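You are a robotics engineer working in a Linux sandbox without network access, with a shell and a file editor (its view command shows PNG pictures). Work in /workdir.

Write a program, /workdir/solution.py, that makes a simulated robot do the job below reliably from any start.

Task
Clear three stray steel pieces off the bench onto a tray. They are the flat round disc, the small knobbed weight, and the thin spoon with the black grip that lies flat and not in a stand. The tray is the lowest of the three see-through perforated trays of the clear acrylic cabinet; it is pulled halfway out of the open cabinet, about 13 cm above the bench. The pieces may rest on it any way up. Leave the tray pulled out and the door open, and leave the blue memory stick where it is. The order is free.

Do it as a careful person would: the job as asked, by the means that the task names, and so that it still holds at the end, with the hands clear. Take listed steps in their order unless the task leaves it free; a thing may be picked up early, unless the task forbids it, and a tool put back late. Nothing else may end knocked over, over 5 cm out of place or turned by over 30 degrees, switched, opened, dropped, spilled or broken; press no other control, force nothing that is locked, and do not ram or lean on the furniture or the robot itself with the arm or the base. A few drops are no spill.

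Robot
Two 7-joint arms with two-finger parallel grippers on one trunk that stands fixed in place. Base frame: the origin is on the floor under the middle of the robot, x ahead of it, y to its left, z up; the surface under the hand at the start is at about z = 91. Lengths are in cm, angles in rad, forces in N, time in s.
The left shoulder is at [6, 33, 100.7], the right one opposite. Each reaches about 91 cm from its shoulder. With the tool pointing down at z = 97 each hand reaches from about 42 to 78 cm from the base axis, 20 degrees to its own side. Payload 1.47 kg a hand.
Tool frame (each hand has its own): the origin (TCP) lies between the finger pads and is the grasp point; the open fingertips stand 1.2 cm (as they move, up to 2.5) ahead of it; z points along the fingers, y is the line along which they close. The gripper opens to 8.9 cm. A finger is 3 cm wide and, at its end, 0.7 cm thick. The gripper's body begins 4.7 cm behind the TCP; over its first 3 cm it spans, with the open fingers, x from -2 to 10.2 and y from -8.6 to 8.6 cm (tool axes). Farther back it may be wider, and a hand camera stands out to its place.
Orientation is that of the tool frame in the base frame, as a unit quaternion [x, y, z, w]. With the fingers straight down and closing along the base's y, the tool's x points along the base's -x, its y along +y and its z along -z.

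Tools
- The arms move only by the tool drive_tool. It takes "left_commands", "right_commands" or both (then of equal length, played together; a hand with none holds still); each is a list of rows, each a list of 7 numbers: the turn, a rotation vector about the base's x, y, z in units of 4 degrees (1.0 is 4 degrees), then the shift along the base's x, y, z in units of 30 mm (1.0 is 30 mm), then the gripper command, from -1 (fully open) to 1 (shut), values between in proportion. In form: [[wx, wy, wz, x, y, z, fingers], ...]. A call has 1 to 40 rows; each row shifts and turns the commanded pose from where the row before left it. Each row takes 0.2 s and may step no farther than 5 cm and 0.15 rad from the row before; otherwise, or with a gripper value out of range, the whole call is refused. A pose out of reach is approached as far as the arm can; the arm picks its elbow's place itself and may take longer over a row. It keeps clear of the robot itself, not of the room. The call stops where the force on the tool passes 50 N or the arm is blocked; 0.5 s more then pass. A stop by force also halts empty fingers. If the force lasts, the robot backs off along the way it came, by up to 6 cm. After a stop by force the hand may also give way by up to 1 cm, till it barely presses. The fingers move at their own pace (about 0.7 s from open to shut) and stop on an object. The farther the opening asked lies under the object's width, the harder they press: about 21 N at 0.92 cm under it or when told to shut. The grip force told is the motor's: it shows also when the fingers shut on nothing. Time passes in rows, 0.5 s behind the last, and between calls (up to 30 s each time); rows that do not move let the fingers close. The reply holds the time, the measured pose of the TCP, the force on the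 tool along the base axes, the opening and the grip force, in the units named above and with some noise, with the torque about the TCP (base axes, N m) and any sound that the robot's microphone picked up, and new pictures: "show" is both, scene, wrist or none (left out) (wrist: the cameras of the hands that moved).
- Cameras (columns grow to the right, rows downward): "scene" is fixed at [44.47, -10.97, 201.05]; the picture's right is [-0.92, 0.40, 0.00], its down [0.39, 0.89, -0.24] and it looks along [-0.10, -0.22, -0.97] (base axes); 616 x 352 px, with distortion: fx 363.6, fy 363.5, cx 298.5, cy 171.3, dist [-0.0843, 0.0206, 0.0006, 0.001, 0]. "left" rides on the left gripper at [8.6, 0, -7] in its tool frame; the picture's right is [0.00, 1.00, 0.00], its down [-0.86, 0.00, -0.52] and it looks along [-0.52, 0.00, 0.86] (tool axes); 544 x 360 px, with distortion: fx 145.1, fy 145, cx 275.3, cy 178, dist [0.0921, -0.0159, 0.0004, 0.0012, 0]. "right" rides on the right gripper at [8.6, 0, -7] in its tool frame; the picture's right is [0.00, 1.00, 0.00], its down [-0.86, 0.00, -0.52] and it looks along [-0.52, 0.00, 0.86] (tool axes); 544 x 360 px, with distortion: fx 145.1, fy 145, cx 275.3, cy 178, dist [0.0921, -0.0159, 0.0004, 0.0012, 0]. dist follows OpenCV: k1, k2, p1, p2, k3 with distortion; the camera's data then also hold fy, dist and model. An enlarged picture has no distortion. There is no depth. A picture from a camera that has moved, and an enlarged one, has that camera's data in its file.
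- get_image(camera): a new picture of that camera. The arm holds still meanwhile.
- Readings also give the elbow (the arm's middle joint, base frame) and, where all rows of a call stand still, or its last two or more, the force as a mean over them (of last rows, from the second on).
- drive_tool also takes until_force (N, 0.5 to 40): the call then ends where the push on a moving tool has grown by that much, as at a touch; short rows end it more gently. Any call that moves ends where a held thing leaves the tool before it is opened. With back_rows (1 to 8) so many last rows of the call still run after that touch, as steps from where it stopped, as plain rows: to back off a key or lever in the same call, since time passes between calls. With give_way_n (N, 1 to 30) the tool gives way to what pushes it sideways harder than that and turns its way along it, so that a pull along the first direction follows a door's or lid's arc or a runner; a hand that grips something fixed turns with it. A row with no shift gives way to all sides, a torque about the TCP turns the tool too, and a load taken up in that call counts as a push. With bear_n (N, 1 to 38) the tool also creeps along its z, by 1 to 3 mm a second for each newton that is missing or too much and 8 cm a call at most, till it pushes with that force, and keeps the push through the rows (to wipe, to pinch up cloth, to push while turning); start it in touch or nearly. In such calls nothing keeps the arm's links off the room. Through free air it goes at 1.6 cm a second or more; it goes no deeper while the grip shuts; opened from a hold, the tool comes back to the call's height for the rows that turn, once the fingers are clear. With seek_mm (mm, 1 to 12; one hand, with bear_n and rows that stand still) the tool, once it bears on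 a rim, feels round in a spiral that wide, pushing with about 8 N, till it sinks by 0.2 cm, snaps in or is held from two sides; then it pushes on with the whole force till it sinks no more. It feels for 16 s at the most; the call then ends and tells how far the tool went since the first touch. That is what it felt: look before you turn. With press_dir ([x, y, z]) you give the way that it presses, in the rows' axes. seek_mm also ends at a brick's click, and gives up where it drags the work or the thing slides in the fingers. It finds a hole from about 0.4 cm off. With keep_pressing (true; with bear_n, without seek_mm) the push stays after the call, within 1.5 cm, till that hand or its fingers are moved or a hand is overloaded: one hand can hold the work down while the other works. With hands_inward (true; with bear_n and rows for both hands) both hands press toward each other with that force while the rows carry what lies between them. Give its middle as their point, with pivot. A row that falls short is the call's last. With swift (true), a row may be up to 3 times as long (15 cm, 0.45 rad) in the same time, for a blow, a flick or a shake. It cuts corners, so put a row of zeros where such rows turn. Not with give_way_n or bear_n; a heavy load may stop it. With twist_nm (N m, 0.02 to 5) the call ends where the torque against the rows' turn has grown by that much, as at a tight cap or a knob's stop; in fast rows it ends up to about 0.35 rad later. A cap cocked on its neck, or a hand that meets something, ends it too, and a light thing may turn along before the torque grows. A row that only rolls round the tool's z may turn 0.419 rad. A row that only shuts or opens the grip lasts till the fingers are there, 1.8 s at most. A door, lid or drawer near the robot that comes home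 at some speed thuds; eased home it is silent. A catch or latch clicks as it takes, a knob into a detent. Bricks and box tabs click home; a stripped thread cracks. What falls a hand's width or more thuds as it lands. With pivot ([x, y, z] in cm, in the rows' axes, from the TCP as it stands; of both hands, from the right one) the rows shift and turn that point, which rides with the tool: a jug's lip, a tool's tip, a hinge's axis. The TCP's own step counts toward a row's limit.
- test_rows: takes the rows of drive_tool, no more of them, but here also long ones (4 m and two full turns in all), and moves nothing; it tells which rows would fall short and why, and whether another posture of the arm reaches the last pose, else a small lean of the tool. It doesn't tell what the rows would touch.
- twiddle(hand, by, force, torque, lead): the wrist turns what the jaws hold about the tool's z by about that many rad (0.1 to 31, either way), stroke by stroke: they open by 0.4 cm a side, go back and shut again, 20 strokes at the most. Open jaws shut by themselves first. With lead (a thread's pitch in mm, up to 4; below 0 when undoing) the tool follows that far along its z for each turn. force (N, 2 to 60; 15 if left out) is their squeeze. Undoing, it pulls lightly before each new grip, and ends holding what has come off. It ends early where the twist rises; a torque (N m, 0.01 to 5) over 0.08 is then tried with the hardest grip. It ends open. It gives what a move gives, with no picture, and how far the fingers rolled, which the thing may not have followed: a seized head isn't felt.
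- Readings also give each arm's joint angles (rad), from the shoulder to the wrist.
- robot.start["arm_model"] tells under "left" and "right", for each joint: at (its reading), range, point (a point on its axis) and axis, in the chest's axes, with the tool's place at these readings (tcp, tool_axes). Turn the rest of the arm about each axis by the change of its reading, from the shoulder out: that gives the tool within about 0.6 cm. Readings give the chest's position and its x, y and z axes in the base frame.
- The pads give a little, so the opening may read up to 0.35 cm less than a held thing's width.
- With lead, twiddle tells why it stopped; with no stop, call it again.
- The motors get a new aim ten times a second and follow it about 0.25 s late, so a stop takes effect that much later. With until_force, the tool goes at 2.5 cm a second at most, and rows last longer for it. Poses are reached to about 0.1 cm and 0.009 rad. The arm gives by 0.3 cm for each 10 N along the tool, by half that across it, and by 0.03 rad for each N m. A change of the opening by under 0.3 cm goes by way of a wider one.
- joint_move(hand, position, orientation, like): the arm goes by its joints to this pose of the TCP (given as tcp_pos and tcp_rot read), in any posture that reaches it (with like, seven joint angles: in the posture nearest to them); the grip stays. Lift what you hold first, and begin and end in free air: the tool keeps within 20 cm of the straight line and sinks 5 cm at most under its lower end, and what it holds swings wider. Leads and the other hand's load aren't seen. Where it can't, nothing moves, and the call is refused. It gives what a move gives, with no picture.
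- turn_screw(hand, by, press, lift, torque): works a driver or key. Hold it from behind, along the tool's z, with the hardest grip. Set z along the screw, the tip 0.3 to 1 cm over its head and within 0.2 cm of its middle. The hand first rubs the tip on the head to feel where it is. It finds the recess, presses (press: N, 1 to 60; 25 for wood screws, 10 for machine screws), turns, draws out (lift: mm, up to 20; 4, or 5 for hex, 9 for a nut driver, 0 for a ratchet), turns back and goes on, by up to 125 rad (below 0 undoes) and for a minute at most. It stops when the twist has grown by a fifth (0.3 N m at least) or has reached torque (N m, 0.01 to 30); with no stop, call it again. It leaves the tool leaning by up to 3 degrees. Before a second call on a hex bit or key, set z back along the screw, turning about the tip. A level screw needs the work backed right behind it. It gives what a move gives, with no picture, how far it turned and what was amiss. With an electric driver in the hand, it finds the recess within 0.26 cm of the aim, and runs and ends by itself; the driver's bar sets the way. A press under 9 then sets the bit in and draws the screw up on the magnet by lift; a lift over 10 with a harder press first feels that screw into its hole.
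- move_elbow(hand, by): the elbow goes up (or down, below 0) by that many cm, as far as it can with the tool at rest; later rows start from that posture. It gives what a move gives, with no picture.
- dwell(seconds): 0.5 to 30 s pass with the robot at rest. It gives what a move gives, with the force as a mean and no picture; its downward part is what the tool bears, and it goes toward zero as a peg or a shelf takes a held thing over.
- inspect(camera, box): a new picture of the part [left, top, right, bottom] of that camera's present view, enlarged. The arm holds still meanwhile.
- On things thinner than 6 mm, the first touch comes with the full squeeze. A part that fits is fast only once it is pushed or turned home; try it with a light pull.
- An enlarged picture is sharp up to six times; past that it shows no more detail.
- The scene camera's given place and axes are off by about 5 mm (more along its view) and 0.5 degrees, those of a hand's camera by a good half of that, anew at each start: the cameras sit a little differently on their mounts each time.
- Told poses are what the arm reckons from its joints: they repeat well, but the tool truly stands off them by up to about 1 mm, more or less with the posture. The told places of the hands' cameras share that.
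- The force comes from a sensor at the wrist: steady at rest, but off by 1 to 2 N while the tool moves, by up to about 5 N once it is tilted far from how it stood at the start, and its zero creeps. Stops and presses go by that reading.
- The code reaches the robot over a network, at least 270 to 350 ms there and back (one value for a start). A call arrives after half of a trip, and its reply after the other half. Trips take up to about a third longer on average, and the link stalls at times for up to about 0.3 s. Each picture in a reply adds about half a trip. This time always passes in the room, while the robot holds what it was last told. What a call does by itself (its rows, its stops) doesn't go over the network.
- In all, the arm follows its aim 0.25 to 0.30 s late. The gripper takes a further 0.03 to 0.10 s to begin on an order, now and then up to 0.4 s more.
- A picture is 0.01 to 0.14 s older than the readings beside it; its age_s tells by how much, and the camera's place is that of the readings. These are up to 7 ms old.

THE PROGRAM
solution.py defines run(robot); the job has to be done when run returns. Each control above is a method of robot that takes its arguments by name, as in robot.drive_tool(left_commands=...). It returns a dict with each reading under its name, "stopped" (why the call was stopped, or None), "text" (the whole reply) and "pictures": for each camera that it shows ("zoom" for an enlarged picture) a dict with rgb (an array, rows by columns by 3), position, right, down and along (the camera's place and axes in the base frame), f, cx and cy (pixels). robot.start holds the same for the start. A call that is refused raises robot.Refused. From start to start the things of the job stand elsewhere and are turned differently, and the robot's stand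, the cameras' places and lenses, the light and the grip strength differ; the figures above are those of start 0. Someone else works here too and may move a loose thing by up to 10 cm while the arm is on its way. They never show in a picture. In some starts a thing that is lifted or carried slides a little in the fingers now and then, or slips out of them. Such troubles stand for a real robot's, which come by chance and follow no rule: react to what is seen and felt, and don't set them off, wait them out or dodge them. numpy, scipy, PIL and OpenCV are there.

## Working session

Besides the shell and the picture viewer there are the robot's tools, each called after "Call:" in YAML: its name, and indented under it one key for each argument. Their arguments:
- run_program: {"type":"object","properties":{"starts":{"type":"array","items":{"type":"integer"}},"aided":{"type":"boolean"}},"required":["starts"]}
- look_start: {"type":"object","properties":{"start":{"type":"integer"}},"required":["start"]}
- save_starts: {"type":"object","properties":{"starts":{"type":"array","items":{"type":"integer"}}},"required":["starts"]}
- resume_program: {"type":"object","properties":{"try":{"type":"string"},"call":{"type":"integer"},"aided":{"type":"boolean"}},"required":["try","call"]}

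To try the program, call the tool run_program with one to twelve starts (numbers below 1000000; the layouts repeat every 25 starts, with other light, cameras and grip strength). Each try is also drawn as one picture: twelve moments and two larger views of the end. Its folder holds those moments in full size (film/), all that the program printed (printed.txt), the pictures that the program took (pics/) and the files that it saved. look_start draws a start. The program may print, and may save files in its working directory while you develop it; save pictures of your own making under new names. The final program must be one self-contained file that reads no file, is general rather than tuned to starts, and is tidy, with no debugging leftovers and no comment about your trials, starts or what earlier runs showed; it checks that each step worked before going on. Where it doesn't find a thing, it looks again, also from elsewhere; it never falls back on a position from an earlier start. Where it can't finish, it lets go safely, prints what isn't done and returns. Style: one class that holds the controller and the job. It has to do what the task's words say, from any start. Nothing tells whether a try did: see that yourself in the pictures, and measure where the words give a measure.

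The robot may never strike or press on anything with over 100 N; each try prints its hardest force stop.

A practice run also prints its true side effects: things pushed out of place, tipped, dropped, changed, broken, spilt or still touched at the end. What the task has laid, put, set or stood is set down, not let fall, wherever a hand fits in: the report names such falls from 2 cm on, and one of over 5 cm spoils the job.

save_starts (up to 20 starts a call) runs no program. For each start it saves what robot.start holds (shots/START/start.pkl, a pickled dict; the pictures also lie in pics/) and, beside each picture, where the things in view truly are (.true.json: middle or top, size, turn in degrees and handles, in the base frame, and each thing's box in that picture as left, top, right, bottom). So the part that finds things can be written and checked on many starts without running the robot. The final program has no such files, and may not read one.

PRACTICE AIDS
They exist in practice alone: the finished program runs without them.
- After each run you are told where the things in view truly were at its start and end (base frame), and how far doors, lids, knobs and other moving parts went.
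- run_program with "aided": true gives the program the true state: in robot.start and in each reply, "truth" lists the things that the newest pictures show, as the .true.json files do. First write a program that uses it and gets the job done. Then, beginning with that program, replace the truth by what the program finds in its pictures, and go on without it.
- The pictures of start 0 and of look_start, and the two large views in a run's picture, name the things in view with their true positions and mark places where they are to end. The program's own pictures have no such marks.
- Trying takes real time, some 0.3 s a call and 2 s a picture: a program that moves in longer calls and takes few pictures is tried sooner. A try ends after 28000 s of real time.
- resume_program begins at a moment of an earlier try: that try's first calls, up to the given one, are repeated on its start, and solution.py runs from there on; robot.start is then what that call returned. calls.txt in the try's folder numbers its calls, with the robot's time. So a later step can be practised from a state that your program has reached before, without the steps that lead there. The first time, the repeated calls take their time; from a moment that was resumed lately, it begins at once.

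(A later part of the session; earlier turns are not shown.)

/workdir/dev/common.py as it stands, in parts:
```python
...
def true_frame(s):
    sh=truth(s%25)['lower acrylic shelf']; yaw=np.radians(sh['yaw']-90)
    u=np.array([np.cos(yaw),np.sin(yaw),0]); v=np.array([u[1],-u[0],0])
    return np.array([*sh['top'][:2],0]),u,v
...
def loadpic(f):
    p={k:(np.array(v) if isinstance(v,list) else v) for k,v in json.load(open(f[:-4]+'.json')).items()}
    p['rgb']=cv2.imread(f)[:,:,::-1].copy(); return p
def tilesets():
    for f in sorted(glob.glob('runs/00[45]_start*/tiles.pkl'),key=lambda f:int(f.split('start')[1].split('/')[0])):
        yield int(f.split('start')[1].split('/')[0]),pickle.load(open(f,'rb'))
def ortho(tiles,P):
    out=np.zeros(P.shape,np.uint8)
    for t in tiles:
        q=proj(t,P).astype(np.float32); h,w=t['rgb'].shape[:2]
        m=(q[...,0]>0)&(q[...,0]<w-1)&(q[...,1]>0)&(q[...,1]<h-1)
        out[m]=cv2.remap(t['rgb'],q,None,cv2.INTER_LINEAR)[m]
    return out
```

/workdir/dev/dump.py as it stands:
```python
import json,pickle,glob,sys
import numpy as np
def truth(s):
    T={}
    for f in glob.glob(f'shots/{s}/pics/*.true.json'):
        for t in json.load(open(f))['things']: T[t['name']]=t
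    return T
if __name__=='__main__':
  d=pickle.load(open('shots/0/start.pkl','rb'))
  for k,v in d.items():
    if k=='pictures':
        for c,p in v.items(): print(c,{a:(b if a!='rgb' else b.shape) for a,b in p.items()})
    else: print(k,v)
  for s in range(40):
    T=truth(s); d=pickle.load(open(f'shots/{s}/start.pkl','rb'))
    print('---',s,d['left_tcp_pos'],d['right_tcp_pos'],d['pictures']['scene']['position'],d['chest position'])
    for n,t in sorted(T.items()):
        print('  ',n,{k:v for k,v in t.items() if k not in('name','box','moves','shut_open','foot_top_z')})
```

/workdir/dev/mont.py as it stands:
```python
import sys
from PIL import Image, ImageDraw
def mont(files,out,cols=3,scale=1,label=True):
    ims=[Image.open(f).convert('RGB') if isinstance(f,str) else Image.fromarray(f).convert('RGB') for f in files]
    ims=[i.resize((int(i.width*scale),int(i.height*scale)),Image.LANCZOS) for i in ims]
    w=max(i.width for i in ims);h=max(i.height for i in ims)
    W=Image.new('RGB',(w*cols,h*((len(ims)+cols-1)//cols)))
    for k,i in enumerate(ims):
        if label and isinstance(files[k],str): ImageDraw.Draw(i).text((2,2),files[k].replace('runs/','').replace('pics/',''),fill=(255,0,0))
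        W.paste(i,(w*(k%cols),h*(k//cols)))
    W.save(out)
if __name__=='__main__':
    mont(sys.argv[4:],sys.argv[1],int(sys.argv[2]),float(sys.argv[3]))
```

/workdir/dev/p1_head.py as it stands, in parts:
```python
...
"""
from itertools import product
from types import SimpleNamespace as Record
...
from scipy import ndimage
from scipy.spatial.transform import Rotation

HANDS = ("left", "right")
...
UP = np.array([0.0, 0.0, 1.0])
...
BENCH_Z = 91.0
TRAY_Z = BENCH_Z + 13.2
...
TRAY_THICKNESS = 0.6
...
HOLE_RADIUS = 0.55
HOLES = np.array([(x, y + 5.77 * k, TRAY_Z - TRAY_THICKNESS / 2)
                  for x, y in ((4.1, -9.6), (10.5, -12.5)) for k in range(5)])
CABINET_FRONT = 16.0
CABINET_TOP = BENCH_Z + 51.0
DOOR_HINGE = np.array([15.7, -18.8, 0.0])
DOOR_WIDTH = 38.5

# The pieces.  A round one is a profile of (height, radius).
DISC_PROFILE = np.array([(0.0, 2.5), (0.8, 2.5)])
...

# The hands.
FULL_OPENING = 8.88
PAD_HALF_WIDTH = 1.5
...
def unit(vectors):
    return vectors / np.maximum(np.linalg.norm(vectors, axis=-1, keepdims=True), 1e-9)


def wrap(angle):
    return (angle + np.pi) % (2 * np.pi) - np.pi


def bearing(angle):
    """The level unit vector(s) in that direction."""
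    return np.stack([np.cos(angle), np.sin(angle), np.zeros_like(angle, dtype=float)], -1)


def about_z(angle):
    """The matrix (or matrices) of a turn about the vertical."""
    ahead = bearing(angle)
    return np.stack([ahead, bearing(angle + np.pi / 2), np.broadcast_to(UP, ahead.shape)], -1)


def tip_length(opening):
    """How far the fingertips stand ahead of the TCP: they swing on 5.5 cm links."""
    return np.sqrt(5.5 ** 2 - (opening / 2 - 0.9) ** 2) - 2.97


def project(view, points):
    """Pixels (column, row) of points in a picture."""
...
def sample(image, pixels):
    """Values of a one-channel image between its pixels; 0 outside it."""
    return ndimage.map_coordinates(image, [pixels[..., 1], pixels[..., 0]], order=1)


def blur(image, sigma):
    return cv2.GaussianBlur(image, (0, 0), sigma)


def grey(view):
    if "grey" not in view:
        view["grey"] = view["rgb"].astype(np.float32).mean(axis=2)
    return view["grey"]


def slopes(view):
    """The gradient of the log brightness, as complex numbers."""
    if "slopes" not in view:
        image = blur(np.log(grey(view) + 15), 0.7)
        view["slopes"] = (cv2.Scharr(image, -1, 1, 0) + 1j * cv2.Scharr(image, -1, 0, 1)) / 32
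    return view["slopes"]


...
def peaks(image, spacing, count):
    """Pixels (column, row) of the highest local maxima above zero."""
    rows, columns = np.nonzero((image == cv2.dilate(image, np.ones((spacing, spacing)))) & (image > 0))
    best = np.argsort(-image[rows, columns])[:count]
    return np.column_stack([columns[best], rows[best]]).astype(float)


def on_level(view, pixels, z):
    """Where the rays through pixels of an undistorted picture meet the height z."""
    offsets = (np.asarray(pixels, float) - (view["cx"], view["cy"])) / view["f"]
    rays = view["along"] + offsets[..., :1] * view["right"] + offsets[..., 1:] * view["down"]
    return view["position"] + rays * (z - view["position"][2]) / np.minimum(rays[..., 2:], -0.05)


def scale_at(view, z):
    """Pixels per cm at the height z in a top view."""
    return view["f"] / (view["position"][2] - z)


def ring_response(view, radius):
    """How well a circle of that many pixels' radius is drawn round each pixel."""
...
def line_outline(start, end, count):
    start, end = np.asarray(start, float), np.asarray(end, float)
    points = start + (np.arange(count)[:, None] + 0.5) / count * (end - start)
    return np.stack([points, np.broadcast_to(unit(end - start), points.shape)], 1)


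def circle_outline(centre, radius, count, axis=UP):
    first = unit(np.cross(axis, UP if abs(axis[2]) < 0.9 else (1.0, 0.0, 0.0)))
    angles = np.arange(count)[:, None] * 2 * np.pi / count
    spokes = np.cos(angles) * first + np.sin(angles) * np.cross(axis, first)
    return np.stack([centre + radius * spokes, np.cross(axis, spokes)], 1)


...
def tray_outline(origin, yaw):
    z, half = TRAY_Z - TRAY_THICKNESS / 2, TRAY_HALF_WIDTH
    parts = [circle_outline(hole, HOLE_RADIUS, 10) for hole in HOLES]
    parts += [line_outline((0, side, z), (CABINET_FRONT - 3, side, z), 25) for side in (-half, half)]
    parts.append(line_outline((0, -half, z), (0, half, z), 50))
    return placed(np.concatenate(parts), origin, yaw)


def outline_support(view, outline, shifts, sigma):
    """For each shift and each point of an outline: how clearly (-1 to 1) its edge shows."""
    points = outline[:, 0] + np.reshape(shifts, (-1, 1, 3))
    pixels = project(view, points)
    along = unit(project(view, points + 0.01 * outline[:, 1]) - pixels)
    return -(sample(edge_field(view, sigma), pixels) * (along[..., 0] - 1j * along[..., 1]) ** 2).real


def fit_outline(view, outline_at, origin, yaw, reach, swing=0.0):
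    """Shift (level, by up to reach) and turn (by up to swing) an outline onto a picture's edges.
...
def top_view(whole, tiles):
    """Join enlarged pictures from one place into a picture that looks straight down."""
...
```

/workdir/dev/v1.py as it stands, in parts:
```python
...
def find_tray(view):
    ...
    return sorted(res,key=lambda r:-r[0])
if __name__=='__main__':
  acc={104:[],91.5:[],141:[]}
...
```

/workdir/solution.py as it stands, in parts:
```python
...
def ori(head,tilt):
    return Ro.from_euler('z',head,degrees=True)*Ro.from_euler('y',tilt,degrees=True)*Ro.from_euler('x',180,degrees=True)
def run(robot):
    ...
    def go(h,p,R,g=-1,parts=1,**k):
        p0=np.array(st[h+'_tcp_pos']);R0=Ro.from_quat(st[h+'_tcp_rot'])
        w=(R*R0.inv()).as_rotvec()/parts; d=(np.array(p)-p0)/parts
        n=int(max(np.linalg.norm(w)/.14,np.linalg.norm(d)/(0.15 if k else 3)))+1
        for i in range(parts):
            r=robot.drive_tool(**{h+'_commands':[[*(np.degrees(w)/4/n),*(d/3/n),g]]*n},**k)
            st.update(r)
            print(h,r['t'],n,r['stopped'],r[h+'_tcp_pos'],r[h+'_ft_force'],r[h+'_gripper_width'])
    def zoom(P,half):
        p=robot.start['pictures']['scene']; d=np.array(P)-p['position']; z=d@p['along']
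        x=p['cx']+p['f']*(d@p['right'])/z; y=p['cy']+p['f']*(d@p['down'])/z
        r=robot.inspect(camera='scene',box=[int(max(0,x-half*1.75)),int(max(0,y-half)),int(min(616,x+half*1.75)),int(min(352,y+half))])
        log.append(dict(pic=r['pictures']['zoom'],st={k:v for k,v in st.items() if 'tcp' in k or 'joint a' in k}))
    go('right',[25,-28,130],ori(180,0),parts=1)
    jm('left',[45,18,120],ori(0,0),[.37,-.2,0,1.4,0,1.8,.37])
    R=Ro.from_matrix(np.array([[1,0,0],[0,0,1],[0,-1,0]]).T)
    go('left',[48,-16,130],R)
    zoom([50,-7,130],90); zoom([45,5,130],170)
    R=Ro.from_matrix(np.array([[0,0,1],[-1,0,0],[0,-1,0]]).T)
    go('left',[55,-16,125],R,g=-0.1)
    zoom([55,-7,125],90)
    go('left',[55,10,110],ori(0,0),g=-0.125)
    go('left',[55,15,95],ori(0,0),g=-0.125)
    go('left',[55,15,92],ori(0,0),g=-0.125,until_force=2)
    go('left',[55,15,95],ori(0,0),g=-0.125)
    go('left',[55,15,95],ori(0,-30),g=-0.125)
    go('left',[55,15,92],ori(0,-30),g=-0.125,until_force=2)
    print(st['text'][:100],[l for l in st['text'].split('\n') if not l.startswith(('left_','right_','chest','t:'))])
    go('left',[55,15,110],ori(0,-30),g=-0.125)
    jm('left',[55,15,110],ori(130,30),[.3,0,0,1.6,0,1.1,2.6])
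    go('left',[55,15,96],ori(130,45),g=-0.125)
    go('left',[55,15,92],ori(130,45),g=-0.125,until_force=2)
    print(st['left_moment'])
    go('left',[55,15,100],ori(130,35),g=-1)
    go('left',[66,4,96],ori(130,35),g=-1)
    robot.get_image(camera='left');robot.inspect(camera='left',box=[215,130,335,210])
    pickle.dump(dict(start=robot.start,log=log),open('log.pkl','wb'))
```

View /tmp/a.png

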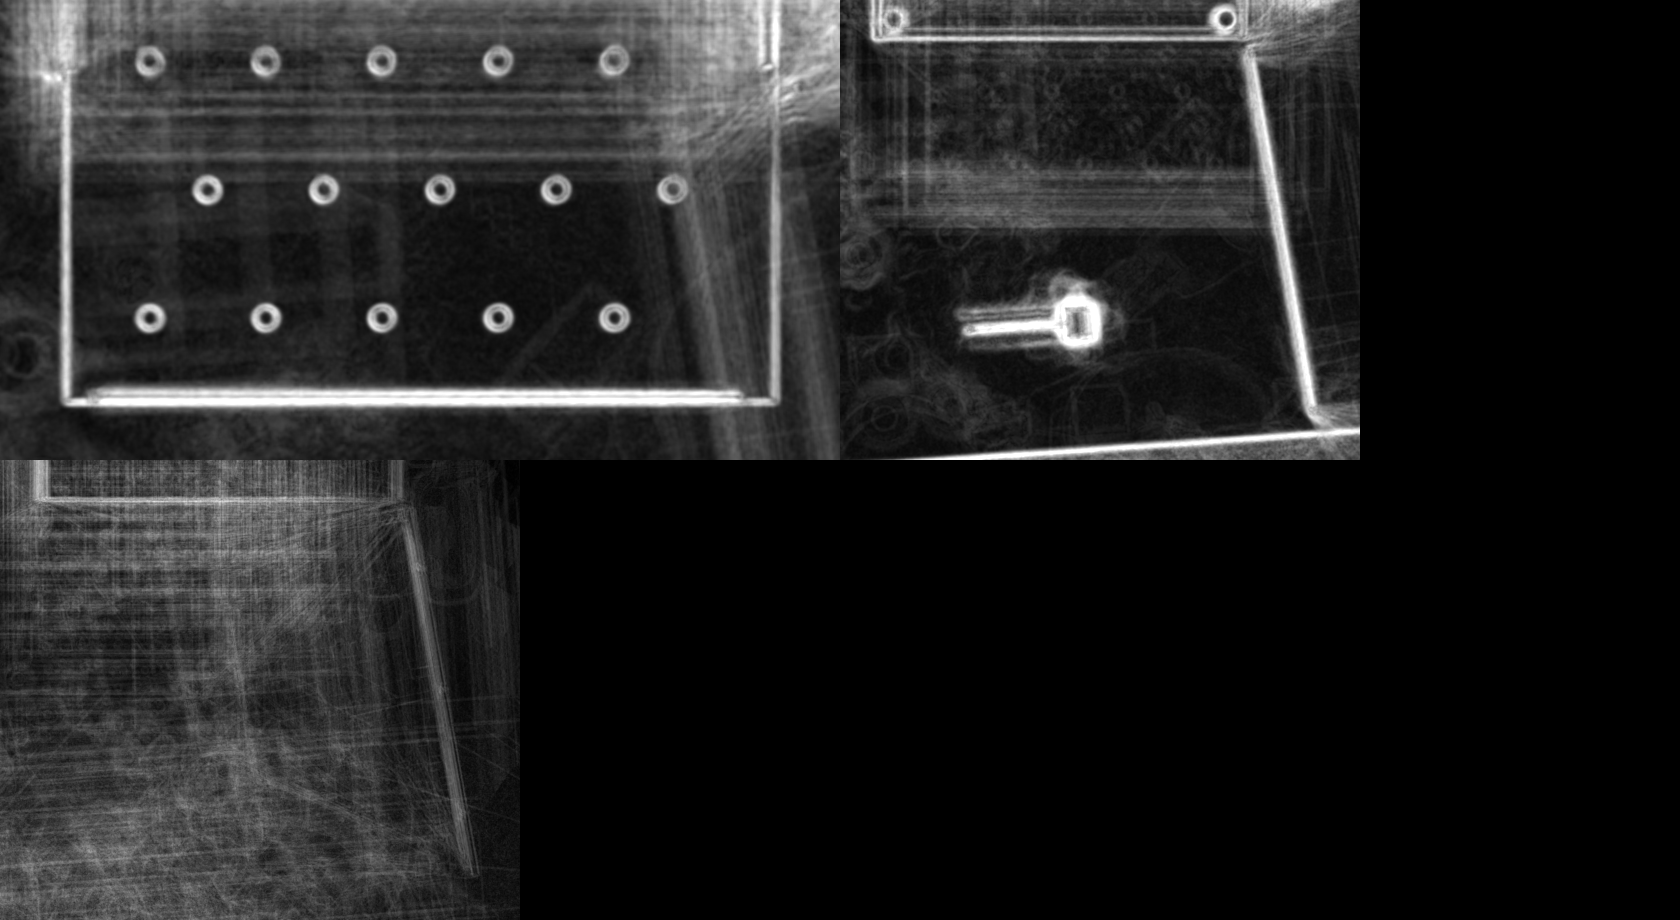

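```bash
cd /workdir; cat > dev/o4.py <<'E'
from common import *
def rect(f,o,a,b,ra,rb,k=60):
    p=loadpic(f) if isinstance(f,str) else f
    B,A=np.meshgrid(np.arange(rb[1],rb[0],-1/k),np.arange(ra[0],ra[1],1/k),indexing='ij')
    im=ortho([p],np.array(o)+A[...,None]*np.array(a)+B[...,None]*np.array(b))
    im=(255*(im/255.)**.7).astype(np.uint8)
    for t in range(ra[0],ra[1]): im[::6,(t-ra[0])*k]=(255,0,0); cv2.putText(im,str(t),((t-ra[0])*k,12),0,.4,(255,0,0))
    for t in range(rb[0]+1,rb[1]): im[(rb[1]-t)*k,::6]=(255,0,0); cv2.putText(im,str(t),(0,(rb[1]-t)*k),0,.4,(255,0,0))
    return im
if __name__=='__main__':
  ims=[rect('runs/006_start6/pics/047_zoom.png',(58,-9.2,93.8),(0,1,0),(1,0,0),(-2,5),(-3,3)),
  rect('runs/006_start6/pics/070_left.png',(56.5,-9.2,91),(0,1,0),(0,0,1),(-2,5),(-1,5)),
  rect('runs/007_start6/pics/026_left.png',(73.4,-2.3,91),(.72,.69,0),(0,0,1),(-3,4),(-1,5)),
  rect('runs/003_start1/pics/010_zoom.png',(33.94-1.5,19.49,127.32),(0,1,0),(0,0,-1),(2,9),(-3,3))]
  mont(ims,'/tmp/a.png',4)
E
python3 dev/o4.py
```

```text
(no output)
```

View /tmp/a.png

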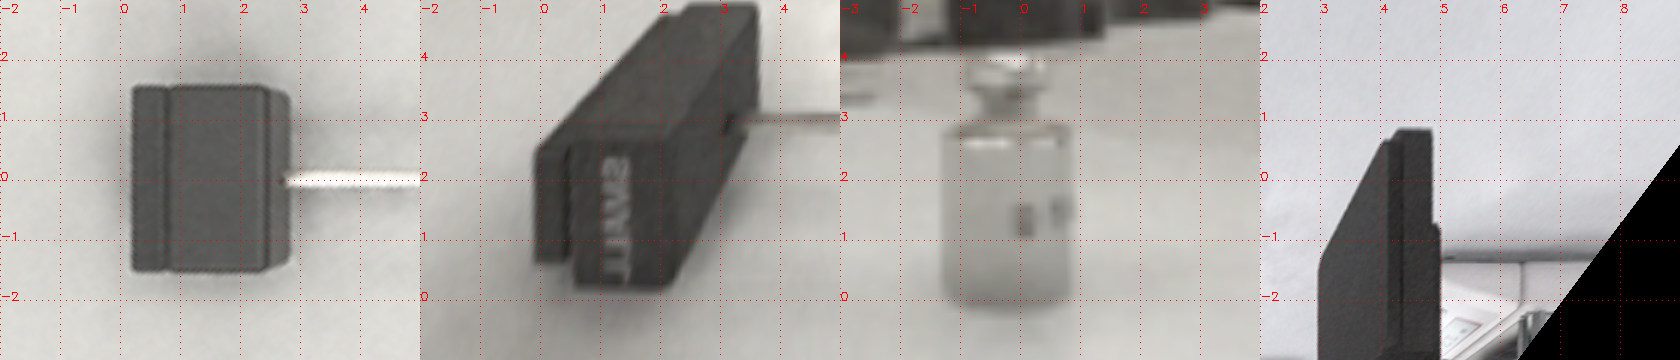

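```bash
cd /workdir; python3 - <<'E'
import re
s=open('dev/p1_head.py').read()
s=s.replace('''HOLES = np.array([(x, y + 5.77 * k, TRAY_Z - TRAY_THICKNESS / 2)
                  for x, y in ((4.1, -9.6), (10.5, -12.5)) for k in range(5)])''','''HOLES = np.array([(x, y + 5.8 * k, TRAY_Z - TRAY_THICKNESS / 2)
                  for x, y in ((4.2, -9.65), (10.62, -12.55)) for k in range(5)])''')
s=s.replace('''CABINET_FRONT = 16.0
CABINET_TOP = BENCH_Z + 51.0
DOOR_HINGE = np.array([15.7, -18.8, 0.0])
DOOR_WIDTH = 38.5
''','''CABINET_FRONT = 16.2
CABINET_HALF_WIDTH = 18.6
CABINET_TOP = BENCH_Z + 51.0
CABINET_FEET = np.array([(18.2, -16.5, BENCH_Z + 0.5), (18.2, 16.5, BENCH_Z + 0.5)])
DOOR_FOOT = np.array([(14.6, -19.0, BENCH_Z + 0.5), (-21.4, -25.35, BENCH_Z + 0.5)])
''')
a=s.index('# The pieces.');b=s.index('# The hands.')
s=s[:a]+'''# The pieces.  Each is a list of convex parts: "round" ones about z, as (height, radius)
# pairs, and "block" ones, as two corners.  The origin is the middle of the part to grip.
PARTS = {
    "disc": [("round", ((-0.4, 2.5), (0.4, 2.5)))],
    "weight": [("round", ((-1.4, 1.1), (1.3, 1.1))),
               ("round", ((2.0, 0.55), (2.3, 0.8), (2.6, 0.55)))],
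    "spoon": [("block", ((-0.5, -1.6, -1.4), (1.2, 1.6, 1.4))),
              ("block", ((-1.2, -1.6, -1.0), (-0.5, 1.6, 1.0))),
              ("block", ((1.2, -0.14, -0.14), (11.2, 0.14, 0.14)))],
}
# The ways a piece can rest, as its turn from the above (a rotation vector in quarter turns).
RESTS = {
    "disc": {"flat": (0, 0, 0)},
    "weight": {"upright": (0, 0, 0), "lying": (0, 1, 0)},
    "spoon": {"flat": (0, 0, 0), "on edge": (1, 0, 0)},
}

'''+s[b:]
s=s.replace('''    parts.append(line_outline((0, -half, z), (0, half, z), 50))
''','''    parts += [circle_outline(foot, 0.8, 15) for foot in CABINET_FEET]
    parts += [line_outline((0, -half, z), (0, half, z), 50), line_outline(*DOOR_FOOT, 30)]
''')
s=s.replace('''def outline_support(''','''def finger_outline(opening):
    """The pads' edges that the hand camera sees against the background, in the tool frame."""
    tip, x, lines = tip_length(opening) - 0.1, PAD_HALF_WIDTH + 0.1, []
    for side in (-1, 1):
        inner, outer = side * opening / 2, side * (opening / 2 + 0.62)
        lines += [line_outline((x, inner, tip - 0.1), (x, outer, tip - 0.1), 10),
                  line_outline((x - 0.4, inner, tip), (0.4 - x, inner, tip), 20),
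                  line_outline((-x, inner, tip - 0.4), (-x, inner, tip - 3.5), 12),
                  line_outline((x, outer, tip - 0.3), (x, outer, tip - 1.4), 12)]
    return np.concatenate(lines)


@cache
def piece_parts(kind, rest):
    """The corners of each part of a piece that rests that way on z = 0."""
    parts = []
    for form, numbers in PARTS[kind]:
        if form == "round":
            parts.append(np.concatenate([circle_outline(z * UP, r, 32)[:, 0] for z, r in numbers]))
        else:
            parts.append(np.array(list(product(*zip(*numbers)))))
    parts = [Rotation.from_rotvec(np.multiply(RESTS[kind][rest], np.pi / 2)).apply(p) for p in parts]
    return [p - min(q[:, 2].min() for q in parts) * UP for p in parts]


def is_round(kind, rest):
    """Whether a piece looks the same however it is turned about the vertical."""
    return kind != "spoon" and rest != "lying"


def piece_outline(kind, rest, eye, origin, yaw):
    """The silhouette of a piece, and the rims of its round parts, as seen from eye."""
    parts = [p @ about_z(yaw).T + origin for p in piece_parts(kind, rest)]
    if kind == "disc":
        parts.append(parts[0][len(parts[0]) // 2:])
    sight = unit(origin - eye)
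    across = np.linalg.svd(sight[None])[2][1:].T

    def flat(points):
        return (100 * (points - eye) @ across / ((points - eye) @ sight)[:, None]).astype(np.float32)

    loops = [p[cv2.convexHull(flat(p), returnPoints=False)[:, 0]] for p in parts]
    outlines = []
    for index, loop in enumerate(loops):
        loop = np.vstack([loop, loop[0]])
        run_up = np.r_[0, np.cumsum(np.linalg.norm(np.diff(flat(loop), axis=0), axis=1))]
        count = int(np.clip(run_up[-1] * np.linalg.norm(origin - eye) / 20, 12, 48))
        marks = (np.arange(count) + 0.5) * run_up[-1] / count
        points = np.column_stack([np.interp(marks, run_up, c) for c in loop.T])
        outline = np.stack([points, unit(np.diff(loop, axis=0))[np.searchsorted(run_up, marks) - 1]], 1)
        for other in loops[:index] + loops[index + 1:] if kind == "spoon" else ():
            outline = outline[[cv2.pointPolygonTest(flat(other), p.tolist(), True) < 0.02 for p in flat(outline[:, 0])]]
        outlines.append(outline)
    return np.concatenate(outlines)


def outline_support(''')
s=s.replace('from itertools import product','from functools import cache, partial\nfrom itertools import product')
open('dev/p1_head.py','w').write(s)
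E
cat > dev/v2.py <<'E'
from common import *
from p1_head import *
from v1 import find_tray
np.set_printoptions(precision=2,suppress=True,linewidth=170)
def fit_fingers(view,p,R,w):
    v=dict(view);v['grey']=np.minimum(grey(view),90)
    o=finger_outline(w)@R.T+np.array([p,np.zeros(3)]);best=np.zeros(3)
    for step,n in((.2,5),(.08,3),(.03,3)):
        sh=best+step*np.array(list(product(range(-n,n+1),repeat=3)))
        sc=outline_support(v,o,sh,max(.8,round(.05*step*v['f'],1))).mean(1);best=sh[sc.argmax()]
    return sc.max(),-best@R
out=[]
for s in range(40):
    d=pickle.load(open(f'shots/{s}/start.pkl','rb'))
    for h in HANDS:
        sc,o=fit_fingers(d['pictures'][h],np.array(d[h+'_tcp_pos']),Rotation.from_quat(d[h+'_tcp_rot']).as_matrix(),8.88);out.append([sc,*o])
out=np.array(out);print(out.mean(0),np.median(out,0),out.std(0),out.min(0),out.max(0))
for s,d in tilesets():
    view=top_view(d['start']['pictures']['scene'],d['tiles']);r=find_tray(view);_,o,yaw=r[0];T=truth(s)
    c,u,v=true_frame(s);off=o-c-17.3*u
    H,W=grey(view).shape
    L=(on_level(view,np.stack(np.meshgrid(np.arange(W),np.arange(H)),-1),BENCH_Z)-o)@about_z(yaw)
    area=(L[...,0]>-25-.07*L[...,1])&(L[...,0]<25)&(L[...,1]>-22)&(L[...,1]<70)&view['clear']
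    def fit(kind,rest,px,z,yaw=0.,sw=0):
        p=on_level(view,px,BENCH_Z+z);p[2]=BENCH_Z
        return fit_outline(view,partial(piece_outline,kind,rest,view['position']),p,yaw,.8,sw)
    res=sorted([fit('disc','flat',px,.8) for px in peaks(ring_response(view,2.5*scale_at(view,91.8))*area,41,4)],key=lambda r:-r[0])
    print(s,'tray %.2f %.2f'%(r[0][0],r[1][0]),'disc %.2f %.2f'%(res[0][0],res[1][0]),(res[0][1]-off-T['steel sample disc']['centre'])[:2],end=' W ')
    g=slopes(view);z=g*g
    e=blur(np.sqrt(np.maximum(blur(np.abs(z),2.5)-np.hypot(blur(z.real,2.5),blur(z.imag,2.5)),0)),5)
    for px in peaks((e-blur(e,15))*area,31,4):
        f=fit('weight','upright',px,2.5);err=(f[1]-off-T['steel check weight']['centre'])[:2]
        ring=px+28*bearing(np.arange(24)/24*2*np.pi)[:,:2]
        print('|','%.3f %.3f %.2f'%(sample(e,px[None])[0],np.median(sample(e,ring)),f[0]),'OK%s'%err if np.abs(err).max()<1 else ((f[1]-o)@about_z(yaw))[:2].round(0),end='')
    print()
E
python3 dev/v2.py
```

```text
[ 0.91 -0.11  0.03  0.17] [ 0.91 -0.13  0.05  0.17] [0.02 0.23 0.18 0.33] [ 0.85 -0.96 -0.52 -0.48] [0.95 0.43 0.43 1.24]
0 tray 0.43 0.31 disc 0.86 0.52 [0.04 0.19] W | 0.239 0.037 0.34 [16. 68.]| 0.187 0.022 0.32 [-7. -7.]| 0.196 0.027 0.41 [19. 68.]| 0.140 0.014 0.22 [11. 68.]
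1 tray 0.51 0.22 disc 0.78 0.46 [-0.21  0.15] W | 0.093 0.003 0.42 [ 1. 29.]| 0.085 0.005 0.43 OK[-0.28  0.14]| 0.079 0.004 0.35 [-13.  -2.]| 0.077 0.012 0.29 [18. 20.]
2 tray 0.44 0.24 disc 0.81 0.34 [-0.38  0.25] W | 0.290 0.049 0.33 [16. 69.]| 0.241 0.032 0.36 [19. 69.]| 0.193 0.018 0.22 [11. 69.]| 0.208 0.038 0.32 [13. 69.]
3 tray 0.58 0.31 disc 0.80 0.39 [-0.31  0.18] W | 0.136 0.003 0.03 [20. 57.]| 0.137 0.004 0.10 [-28.  66.]| 0.100 0.009 0.17 [-23. -19.]| 0.102 0.013 0.23 [-11.   1.]
4 tray 0.52 0.31 disc 0.81 0.52 [-0.14  0.08] W | 0.157 0.001 0.01 [-7. 47.]| 0.157 0.016 0.14 [23. 19.]| 0.092 0.004 0.52 OK[-0.35 -0.21]| 0.092 0.010 0.28 [-13.  -1.]
5 tray 0.45 0.22 disc 0.82 0.38 [-0.13  0.3 ] W | 0.149 0.003 0.01 [ 2. 52.]| 0.070 0.005 0.28 [-13.  -2.]| 0.070 0.006 0.34 [ 1. 28.]| 0.069 0.005 0.60 OK[-0.27  0.5 ]
6 tray 0.66 0.36 disc 0.89 0.59 [-0.18 -0.12] W | 0.138 0.002 0.02 [-1. 57.]| 0.096 0.004 0.36 [ 1. 27.]| 0.072 0.005 0.36 [-11.  -1.]| 0.069 0.005 0.28 OK[0.04 0.1 ]
7 tray 0.57 0.41 disc 0.80 0.44 [-0.53 -0.07] W | 0.196 0.003 0.01 [ 8. 47.]| 0.129 0.007 0.14 [-28.  50.]| 0.122 0.011 0.30 [-11.   0.]| 0.083 0.005 0.24 [-11.  -2.]
8 tray 0.62 0.32 disc 0.75 0.52 [-0.24  0.08] W | 0.169 0.002 0.01 [-6. 42.]| 0.156 0.006 0.13 [22. 15.]| 0.095 0.005 0.51 OK[-0.19  0.25]| 0.072 0.003 0.25 [-13.  -2.]
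9 tray 0.51 0.23 disc 0.74 0.49 [-0.18  0.  ] W | 0.132 0.010 0.12 [-22.  41.]| 0.126 0.012 0.22 [-25.  45.]| 0.136 0.018 0.07 [-22. -12.]| 0.132 0.037 0.22 [-21.  27.]
10 tray 0.50 0.28 disc 0.83 0.39 [-0.05 -0.01] W | 0.171 0.028 0.40 [-17.  33.]| 0.155 0.057 0.23 [-15.  31.]| 0.140 0.011 0.17 [-14.  35.]| 0.141 0.029 0.27 [-24.   4.]
11 tray 0.59 0.31 disc 0.84 0.51 [-0.02 -0.03] W | 0.152 0.002 0.00 [18. 38.]| 0.151 0.002 0.01 [-22.  53.]| 0.136 0.004 0.16 [-21.  27.]| 0.119 0.003 0.18 [-22.  43.]
13 tray 0.58 0.29 disc 0.76 0.48 [-0.13 -0.17] W | 0.104 0.003 0.43 [ 1. 28.]| 0.092 0.005 0.43 [-13.  -2.]| 0.096 0.005 0.41 OK[-0.2   0.05]| 0.087 0.011 0.46 [-13.  -2.]
14 tray 0.64 0.34 disc 0.82 0.52 [-0.03 -0.12] W | 0.163 0.002 0.01 [-9. 49.]| 0.135 0.010 0.18 [-18.  10.]| 0.121 0.024 0.30 [-18.   9.]| 0.105 0.013 0.20 [-20.  30.]
15 tray 0.68 0.34 disc 0.87 0.48 [-0.42 -0.15] W | 0.148 0.003 0.07 [ 3. 68.]| 0.106 0.003 0.45 [ 1. 28.]| 0.098 0.014 0.18 [-13.  -0.]| 0.081 0.003 0.25 [-13.  -2.]
16 tray 0.53 0.33 disc 0.88 0.52 [-0.09 -0.39] W | 0.154 0.003 0.08 [ 24. -12.]| 0.146 0.027 0.31 [19. 69.]| 0.116 0.003 0.46 [ 1. 28.]| 0.099 0.004 0.16 [-28.  61.]
17 tray 0.56 0.40 disc 0.79 0.49 [-0.4   0.14] W | 0.324 0.056 0.35 [16. 68.]| 0.272 0.033 0.39 [19. 68.]| 0.197 0.022 0.30 [11. 68.]| 0.111 0.006 0.30 [ 9. 63.]
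18 tray 0.39 0.25 disc 0.77 0.44 [ 0.03 -0.6 ] W | 0.156 0.002 0.01 [-13.  53.]| 0.118 0.006 0.14 [-28.  61.]| 0.131 0.022 0.26 [-24. -13.]| 0.124 0.026 0.13 [-23. -10.]
19 tray 0.60 0.30 disc 0.76 0.51 [-0.21 -0.33] W | 0.097 0.002 0.42 [ 1. 28.]| 0.088 0.005 0.31 [-23. -12.]| 0.079 0.005 0.44 [-12.  -2.]| 0.076 0.006 0.19 [-24.   8.]
20 tray 0.49 0.24 disc 0.80 0.47 [-0.    0.48] W | 0.087 0.004 0.43 [ 1. 28.]| 0.082 0.005 0.37 [-13.  -2.]| 0.064 0.006 0.37 [-11.  -1.]| 0.066 0.016 0.16 [ 21. -23.]
21 tray 0.58 0.31 disc 0.87 0.54 [ 0.16 -0.07] W | 0.138 0.002 0.04 [16. 54.]| 0.096 0.003 0.06 [14. 59.]| 0.071 0.003 0.33 [-13.  -2.]| 0.069 0.002 0.46 [ 2. 28.]
22 tray 0.56 0.41 disc 0.83 0.46 [-0.   -0.22] W | 0.183 0.003 0.01 [-9. 55.]| 0.119 0.007 0.16 [-27.  47.]| 0.099 0.004 0.40 [ 1. 27.]| 0.105 0.003 0.17 [18. 64.]
24 tray 0.65 0.34 disc 0.84 0.48 [-0.09  0.22] W | 0.132 0.004 0.01 [14. 61.]| 0.101 0.005 0.45 OK[-0.21 -0.14]| 0.089 0.005 0.15 [-28.  64.]| 0.078 0.004 0.26 [-13.  -2.]
31 tray 0.58 0.42 disc 0.87 0.55 [-0.28  0.11] W | 0.182 0.003 0.01 [-9. 44.]| 0.096 0.004 0.43 [ 1. 28.]| 0.087 0.004 0.27 [-12.  -2.]| 0.090 0.005 0.13 [-27.  36.]
```

```bash
cd /workdir; cat > dev/p2_arm.py <<'E'


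def orientation(heading, tilt):
    """The tool's axes, as the columns of a matrix (or of several)."""
    heading, tilt = np.broadcast_arrays(heading, tilt)
    ahead, cos, sin = bearing(heading), np.cos(tilt)[..., None], np.sin(tilt)[..., None]
    return np.stack([cos * ahead - sin * UP, bearing(heading - np.pi / 2), -sin * ahead - cos * UP], -1)


def forward(arm, angles):
    """The TCP, the tool's axes and each joint's point and axis, for postures (n, 7)."""
    angles = np.atleast_2d(angles) - arm.at
    sin, versine = np.sin(angles)[..., None, None], (1 - np.cos(angles))[..., None, None]
    turns = np.eye(3) + sin * arm.cross + versine * (arm.cross @ arm.cross)
    for joint in range(1, 7):
        turns[:, joint] = turns[:, joint - 1] @ turns[:, joint]
    links = np.einsum("njab,jb->nja", turns, arm.links)
    ends = arm.shoulder + np.cumsum(links, axis=1)
    return Record(tcp=ends[:, 6], tool=turns[:, 6] @ arm.tool, points=ends - links,
                  axes=np.einsum("njab,jb->nja", turns, arm.axes))


def inverse(arm, angles, tcp, tool, steps):
    """Move postures to poses by the least joint motion, as the robot does; also tells the misses."""
    angles = np.array(np.atleast_2d(angles), float)
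    for _ in range(steps):
        now = forward(arm, angles)
        miss = np.hstack([tcp - now.tcp, 30 * Rotation.from_matrix(tool @ now.tool.mT).as_rotvec()])
        jacobian = np.concatenate([np.cross(now.axes, now.tcp[:, None] - now.points), 30 * now.axes], -1)
        move = (jacobian @ np.linalg.solve(jacobian.mT @ jacobian + 0.5 * np.eye(6), miss[..., None]))[..., 0]
        angles += move / np.maximum(1, np.abs(move).max(axis=1, keepdims=True) / 0.3)
    return angles, np.linalg.norm(miss, axis=1)


def joint_room(arm, angles):
    """How far each posture is from a joint's end or from a stretched elbow."""
    room = np.minimum(angles - arm.range[:, 0], arm.range[:, 1] - angles).min(axis=-1)
    return np.minimum(room, angles[..., 3] - STRETCHED_ELBOW)


def plain_postures(arm, tcp, tool):
    """Elbow-up postures for poses (n), and their joint room; below 0 where there is none."""
    wrist = tcp - 25 * tool[:, :, 2] - arm.shoulder
    azimuth = np.arctan2(wrist[:, 1], wrist[:, 0])
    heading = np.arctan2(tool[:, 1, 0], tool[:, 0, 0])
    lean = np.arcsin(np.sum(tool[:, :, 2] * bearing(azimuth), axis=1))
    seeds = np.tile([0.0, -0.3, 0.0, 1.6, 0.0, 1.8, 0.0], (len(tcp), 1))
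    seeds[:, 0], seeds[:, 5], seeds[:, 6] = arm.sense * azimuth, 1.8 - lean, arm.sense * (azimuth - heading)
    angles, miss = inverse(arm, seeds, tcp, tool, 16)
    angles = wrap(angles)
    return angles, np.where(miss < 0.05, joint_room(arm, angles), -1.0)


# Bodies are arrays (..., 4) of spheres: x, y, z and radius.

def hand_spheres(opening):
    """The hand in the tool frame; the first FINGER_SPHERES are its fingers."""
    tip, half = tip_length(opening), opening / 2
    one_side = [(x, half + 0.35, tip - z, 0.45) for x in (-1.2, 0, 1.2) for z in (0.35, 1.6, 2.8, 4.0)]
    one_side += [(x, half + 0.65, tip - z, 0.75) for x in (-0.6, 0.6) for z in (1.5, 3.0)]
    one_side += [(x, half + 1.0, tip - 4.6, 1.0) for x in (-0.7, 0.7)]
    one_side += [(0, half + 2.5, tip - 6.0, 1.4), (0, half + 3.9, tip - 7.4, 1.0)]
    one_side += [(x, y, -5.7, 1.2) for x in (-1.0, 1.0) for y in (0.8, 2.4, 4.0)]
    for z in (-7.0, -8.5, -10.0, -12.0, -14.0):
        radius = np.interp(z, (-14.5, -4.7), (3.9, 2.1))
        one_side += [(0, share * (5.5 - radius), z, radius) for share in (0.33, 1.0)]
    one_side.append((0, 4.3, -16.3, 1.3))
    spheres = [(x, side * y, z, r) for x, y, z, r in one_side for side in (-1, 1)]
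    spheres += [(0, 0, z, 4.1) for z in (-16.5, -19.5, -22.5, -25.5)]
    return np.array(spheres + [(6.0, 0, -10.3, 1.2), (9.25, 0, -8.07, 1.9)])


def moved(spheres, origins, axes):
    """A body at poses (n): (n, spheres, 4)."""
    centres = spheres[:, :3] @ axes.mT + origins[:, None]
    return np.concatenate([centres, np.broadcast_to(spheres[:, 3:], centres.shape[:2] + (1,))], -1)


def arm_spheres(arm, angles):
    """The links from shoulder to wrist in postures (n): (n, spheres, 4)."""
    now = forward(arm, angles)
    shoulder, upper, elbow, wrist = (now.points[:, k] for k in (1, 2, 3, 4))
    back = -arm.sense * now.axes[:, 4]
    spheres = [(shoulder + share * (upper - shoulder), 5.5) for share in (0.45, 0.65)]
    spheres += [(wrist + length * back, 5.0) for length in (13, 18, 23)]
    joints = [(shoulder, 1), (0.77 * shoulder + 0.23 * upper, 1), (elbow, 3),
              (0.5 * elbow + 0.35 * upper + 0.15 * shoulder, 3), ((elbow + wrist + 23 * back) / 2, 3)]
    for side in (-1, 1):
        spheres += [(point + side * 4 * now.axes[:, joint], 5.5) for point, joint in joints]
        spheres += [(wrist + length * back + side * 3 * now.axes[:, 5], 4.8) for length in (0, 6)]
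    return np.stack([np.column_stack([c, np.full(len(c), r)]) for c, r in spheres], 1)


def whole_arm_spheres(arm, angles):
    now = forward(arm, angles)
    return np.concatenate([arm_spheres(arm, angles), moved(hand_spheres(FULL_OPENING), now.tcp, now.tool)], 1)


def box(origin, yaw, low, high):
    """An upright box between two corners of a turned frame: centre, half sizes and yaw."""
    low, high = np.asarray(low, float), np.asarray(high, float)
    return np.r_[origin + about_z(yaw) @ (low + high) / 2, (high - low) / 2, yaw]


def clearance(spheres, boxes):
    """The least gap between each body (..., spheres, 4) and any of the boxes."""
    gap = np.full(spheres.shape[:-2], np.inf)
    for item in boxes:
        beyond = np.abs((spheres[..., :3] - item[:3]) @ about_z(item[6])) - item[3:6]
        distance = np.sqrt(np.einsum("...i,...i", *[np.maximum(beyond, 0)] * 2))
        gap = np.minimum(gap, (distance - spheres[..., 3]).min(axis=-1))
    return gap


def separation(spheres, others):
    """The least gap between each body (..., spheres, 4) and one other body."""
    distance = cdist(spheres[..., :3].reshape(-1, 3), others[:, :3]) - others[:, 3]
    return (distance.min(axis=1).reshape(spheres.shape[:-1]) - spheres[..., 3]).min(axis=-1)
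E
python3 - <<'E'
s=open('/workdir/dev/p1_head.py').read()
s=s.replace('''# The hands.
FULL_OPENING = 8.88
PAD_HALF_WIDTH = 1.5
''','''# The robot.
FULL_OPENING = 8.88
PAD_HALF_WIDTH = 1.5
FINGER_SPHERES = 32
STRETCHED_ELBOW = 0.55
TRUNK = np.array([(-4.0, 0.0, z, 4.0) for z in range(76, 150, 5)] + [(-4.0, y, 150.0, 9.0) for y in (-7, 0, 7)]
                 + [(6.0, y, z, 7.0) for y in (-33, 33) for z in (80, 86)])
''').replace('from scipy.spatial.transform','from scipy.spatial.distance import cdist\nfrom scipy.spatial.transform')
open('/workdir/dev/p1_head.py','w').write(s)
E
python3 -c "import numpy,scipy,cv2;print(numpy.__version__,scipy.__version__,cv2.__version__)"
cat dev/p1_head.py dev/p2_arm.py > dev/tmp_sol.py
cat > dev/a1.py <<'E'
from common import *
from tmp_sol import *
def make_arm(st,h):
    m=st['arm_model'][h];C=np.array(st['chest axes']);ax=unit(np.array(m['axis'])@C);pts=np.array(m['point']+[m['tcp']])@C+st['chest position']
    return Record(at=np.array(m['at']),range=np.array(m['range']),axes=ax,cross=np.cross(np.eye(3),ax[:,None]),links=np.diff(pts,axis=0),shoulder=pts[0],tool=(np.array(m['tool_axes'])@C).T,sense=np.sign(ax[0,2]))
ims=[]
for s in (0,17,10,13,25,9):
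    d=pickle.load(open(f'shots/{s}/start.pkl','rb'));p=d['pictures']['scene'];m=np.zeros(p['rgb'].shape[:2],np.uint8)
    S=np.concatenate([whole_arm_spheres(make_arm(d,h),d[h+'_joint angles'])[0] for h in HANDS]+[TRUNK])
    for q,x in zip(project(p,S[:,:3]),S): cv2.circle(m,tuple(q.astype(int).tolist()),int(x[3]*p['f']/((x[:3]-p['position'])@p['along'])),1,-1)
    im=p['rgb'].copy();cv2.drawContours(im,cv2.findContours(m,1,1)[0],-1,(255,0,0));ims.append(im)
mont(ims,'/tmp/a.png',3)
d=pickle.load(open('runs/006_start6/log.pkl','rb'));l=d['log'][-5];print(forward(make_arm(d['start'],'left'),l['left_joint angles']).tcp,l['left_tcp_pos'])
E
python3 dev/a1.py
```

```text
2.3.5 1.16.1 4.12.0
[[ 53.32876213   1.77875828 112.01495754]] [53.32, 1.74, 112.0]
```

View /tmp/a.png

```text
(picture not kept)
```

```bash
cd /workdir; cat > dev/a2.py <<'E'
from common import *
from tmp_sol import *
ims=[]
for s,d in tilesets():
    if s not in (1,8,13,10,7,3): continue
    for h in HANDS:
        p=np.array(d['start'][h+'_tcp_pos'])+[0,0,7];c=d['tiles'][0]['position'];a=unit(p-c);r=unit(np.cross(a,UP));dn=np.cross(a,r)
        B,A=np.meshgrid(np.arange(-11,11,.075),np.arange(-11,11,.075),indexing='ij')
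        o=ortho(d['tiles'],p+A[...,None]*r+B[...,None]*dn);o=(255*(o/255.)**.6).astype(np.uint8)
        q=d['start']['pictures'][h]['position']-c;q=q/(q@a)*np.linalg.norm(p-c)
        cv2.circle(o,(int((q@r+11)/.075),int((q@dn+11)/.075)),4,(255,0,0));cv2.putText(o,f'{s} {h}',(2,12),0,.5,(255,0,0));ims.append(o)
mont(ims,'/tmp/a.png',6)
E
python3 dev/a2.py
```

```text
(no output)
```

View /tmp/a.png

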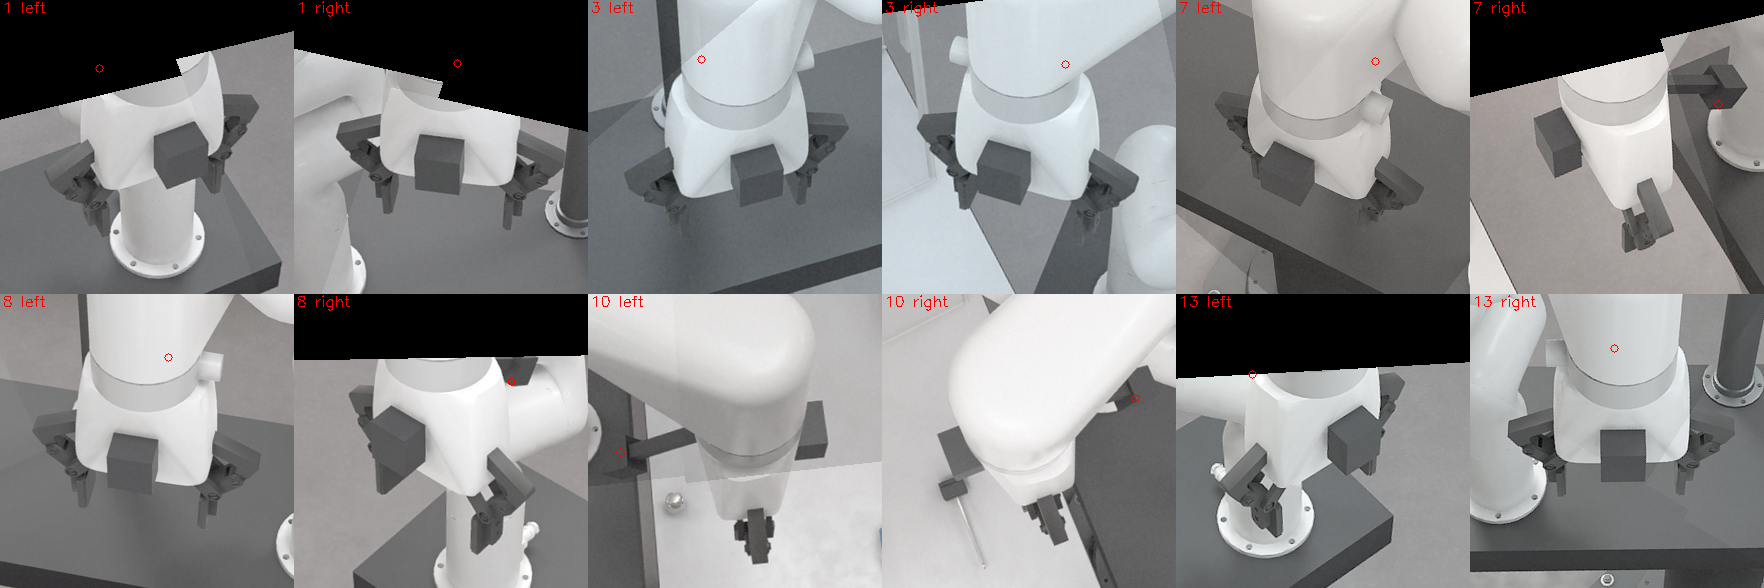

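```bash
cd /workdir
python3 - <<'E'
s=open('/workdir/solution.py').read()
a=s.index("    R=Ro.from_matrix(np.array([[1,0,0],[0,0,1]");b=s.index("    pickle.dump")
s=s[:a]+'''    R=Ro.from_matrix(np.array([[1,0,0],[0,0,1],[0,-1,0]]).T)
    go('left',[57,-16,122],R,g=0)
    zoom([57,-10,122],55)
    R=Ro.from_matrix(np.array([[0,0,-1],[1,0,0],[0,-1,0]]).T)
    go('left',[57,-16,122],R,g=0.5)
    zoom([57,-10,122],55)
    go('left',[55,12,112],ori(90,60),g=0.5)
    go('left',[55,12,98],ori(90,60),g=0.5)
    go('left',[55,12,93],ori(90,60),g=0.5,until_force=2)
    go('left',[55,12,98],ori(90,50),g=0.5)
    go('left',[55,12,93],ori(90,50),g=0.5,until_force=2)
    go('left',[55,12,112],ori(90,50),g=0.5)
    go('left',[55,12,112],ori(0,0),g=0.5)
    go('left',[52,12,108],ori(-90,-80),g=0.5)
    print(st['left_joint angles'])
    go('left',[52,12,100],ori(-90,-80),g=0.5)
    go('left',[52,12,96],ori(-90,-80),g=0.5,until_force=2)
    go('left',[52,12,92.5],ori(-90,-80),g=0.5,until_force=2)
    go('left',[55,12,105],ori(-40,-60),g=-1)
    go('left',[63,12,97],ori(-40,-60),g=-1)
    robot.get_image(camera='left')
    go('left',[55,12,110],ori(0,0),g=-1)
    go('left',[55,12,110],ori(130,45),g=-1)
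    go('left',[66,12,104],ori(150,45),g=-1)
    robot.get_image(camera='left');robot.inspect(camera='left',box=[185,150,365,270])
'''+s[b:]
open('/workdir/solution.py','w').write(s)
E
```

```text
(no output)
```

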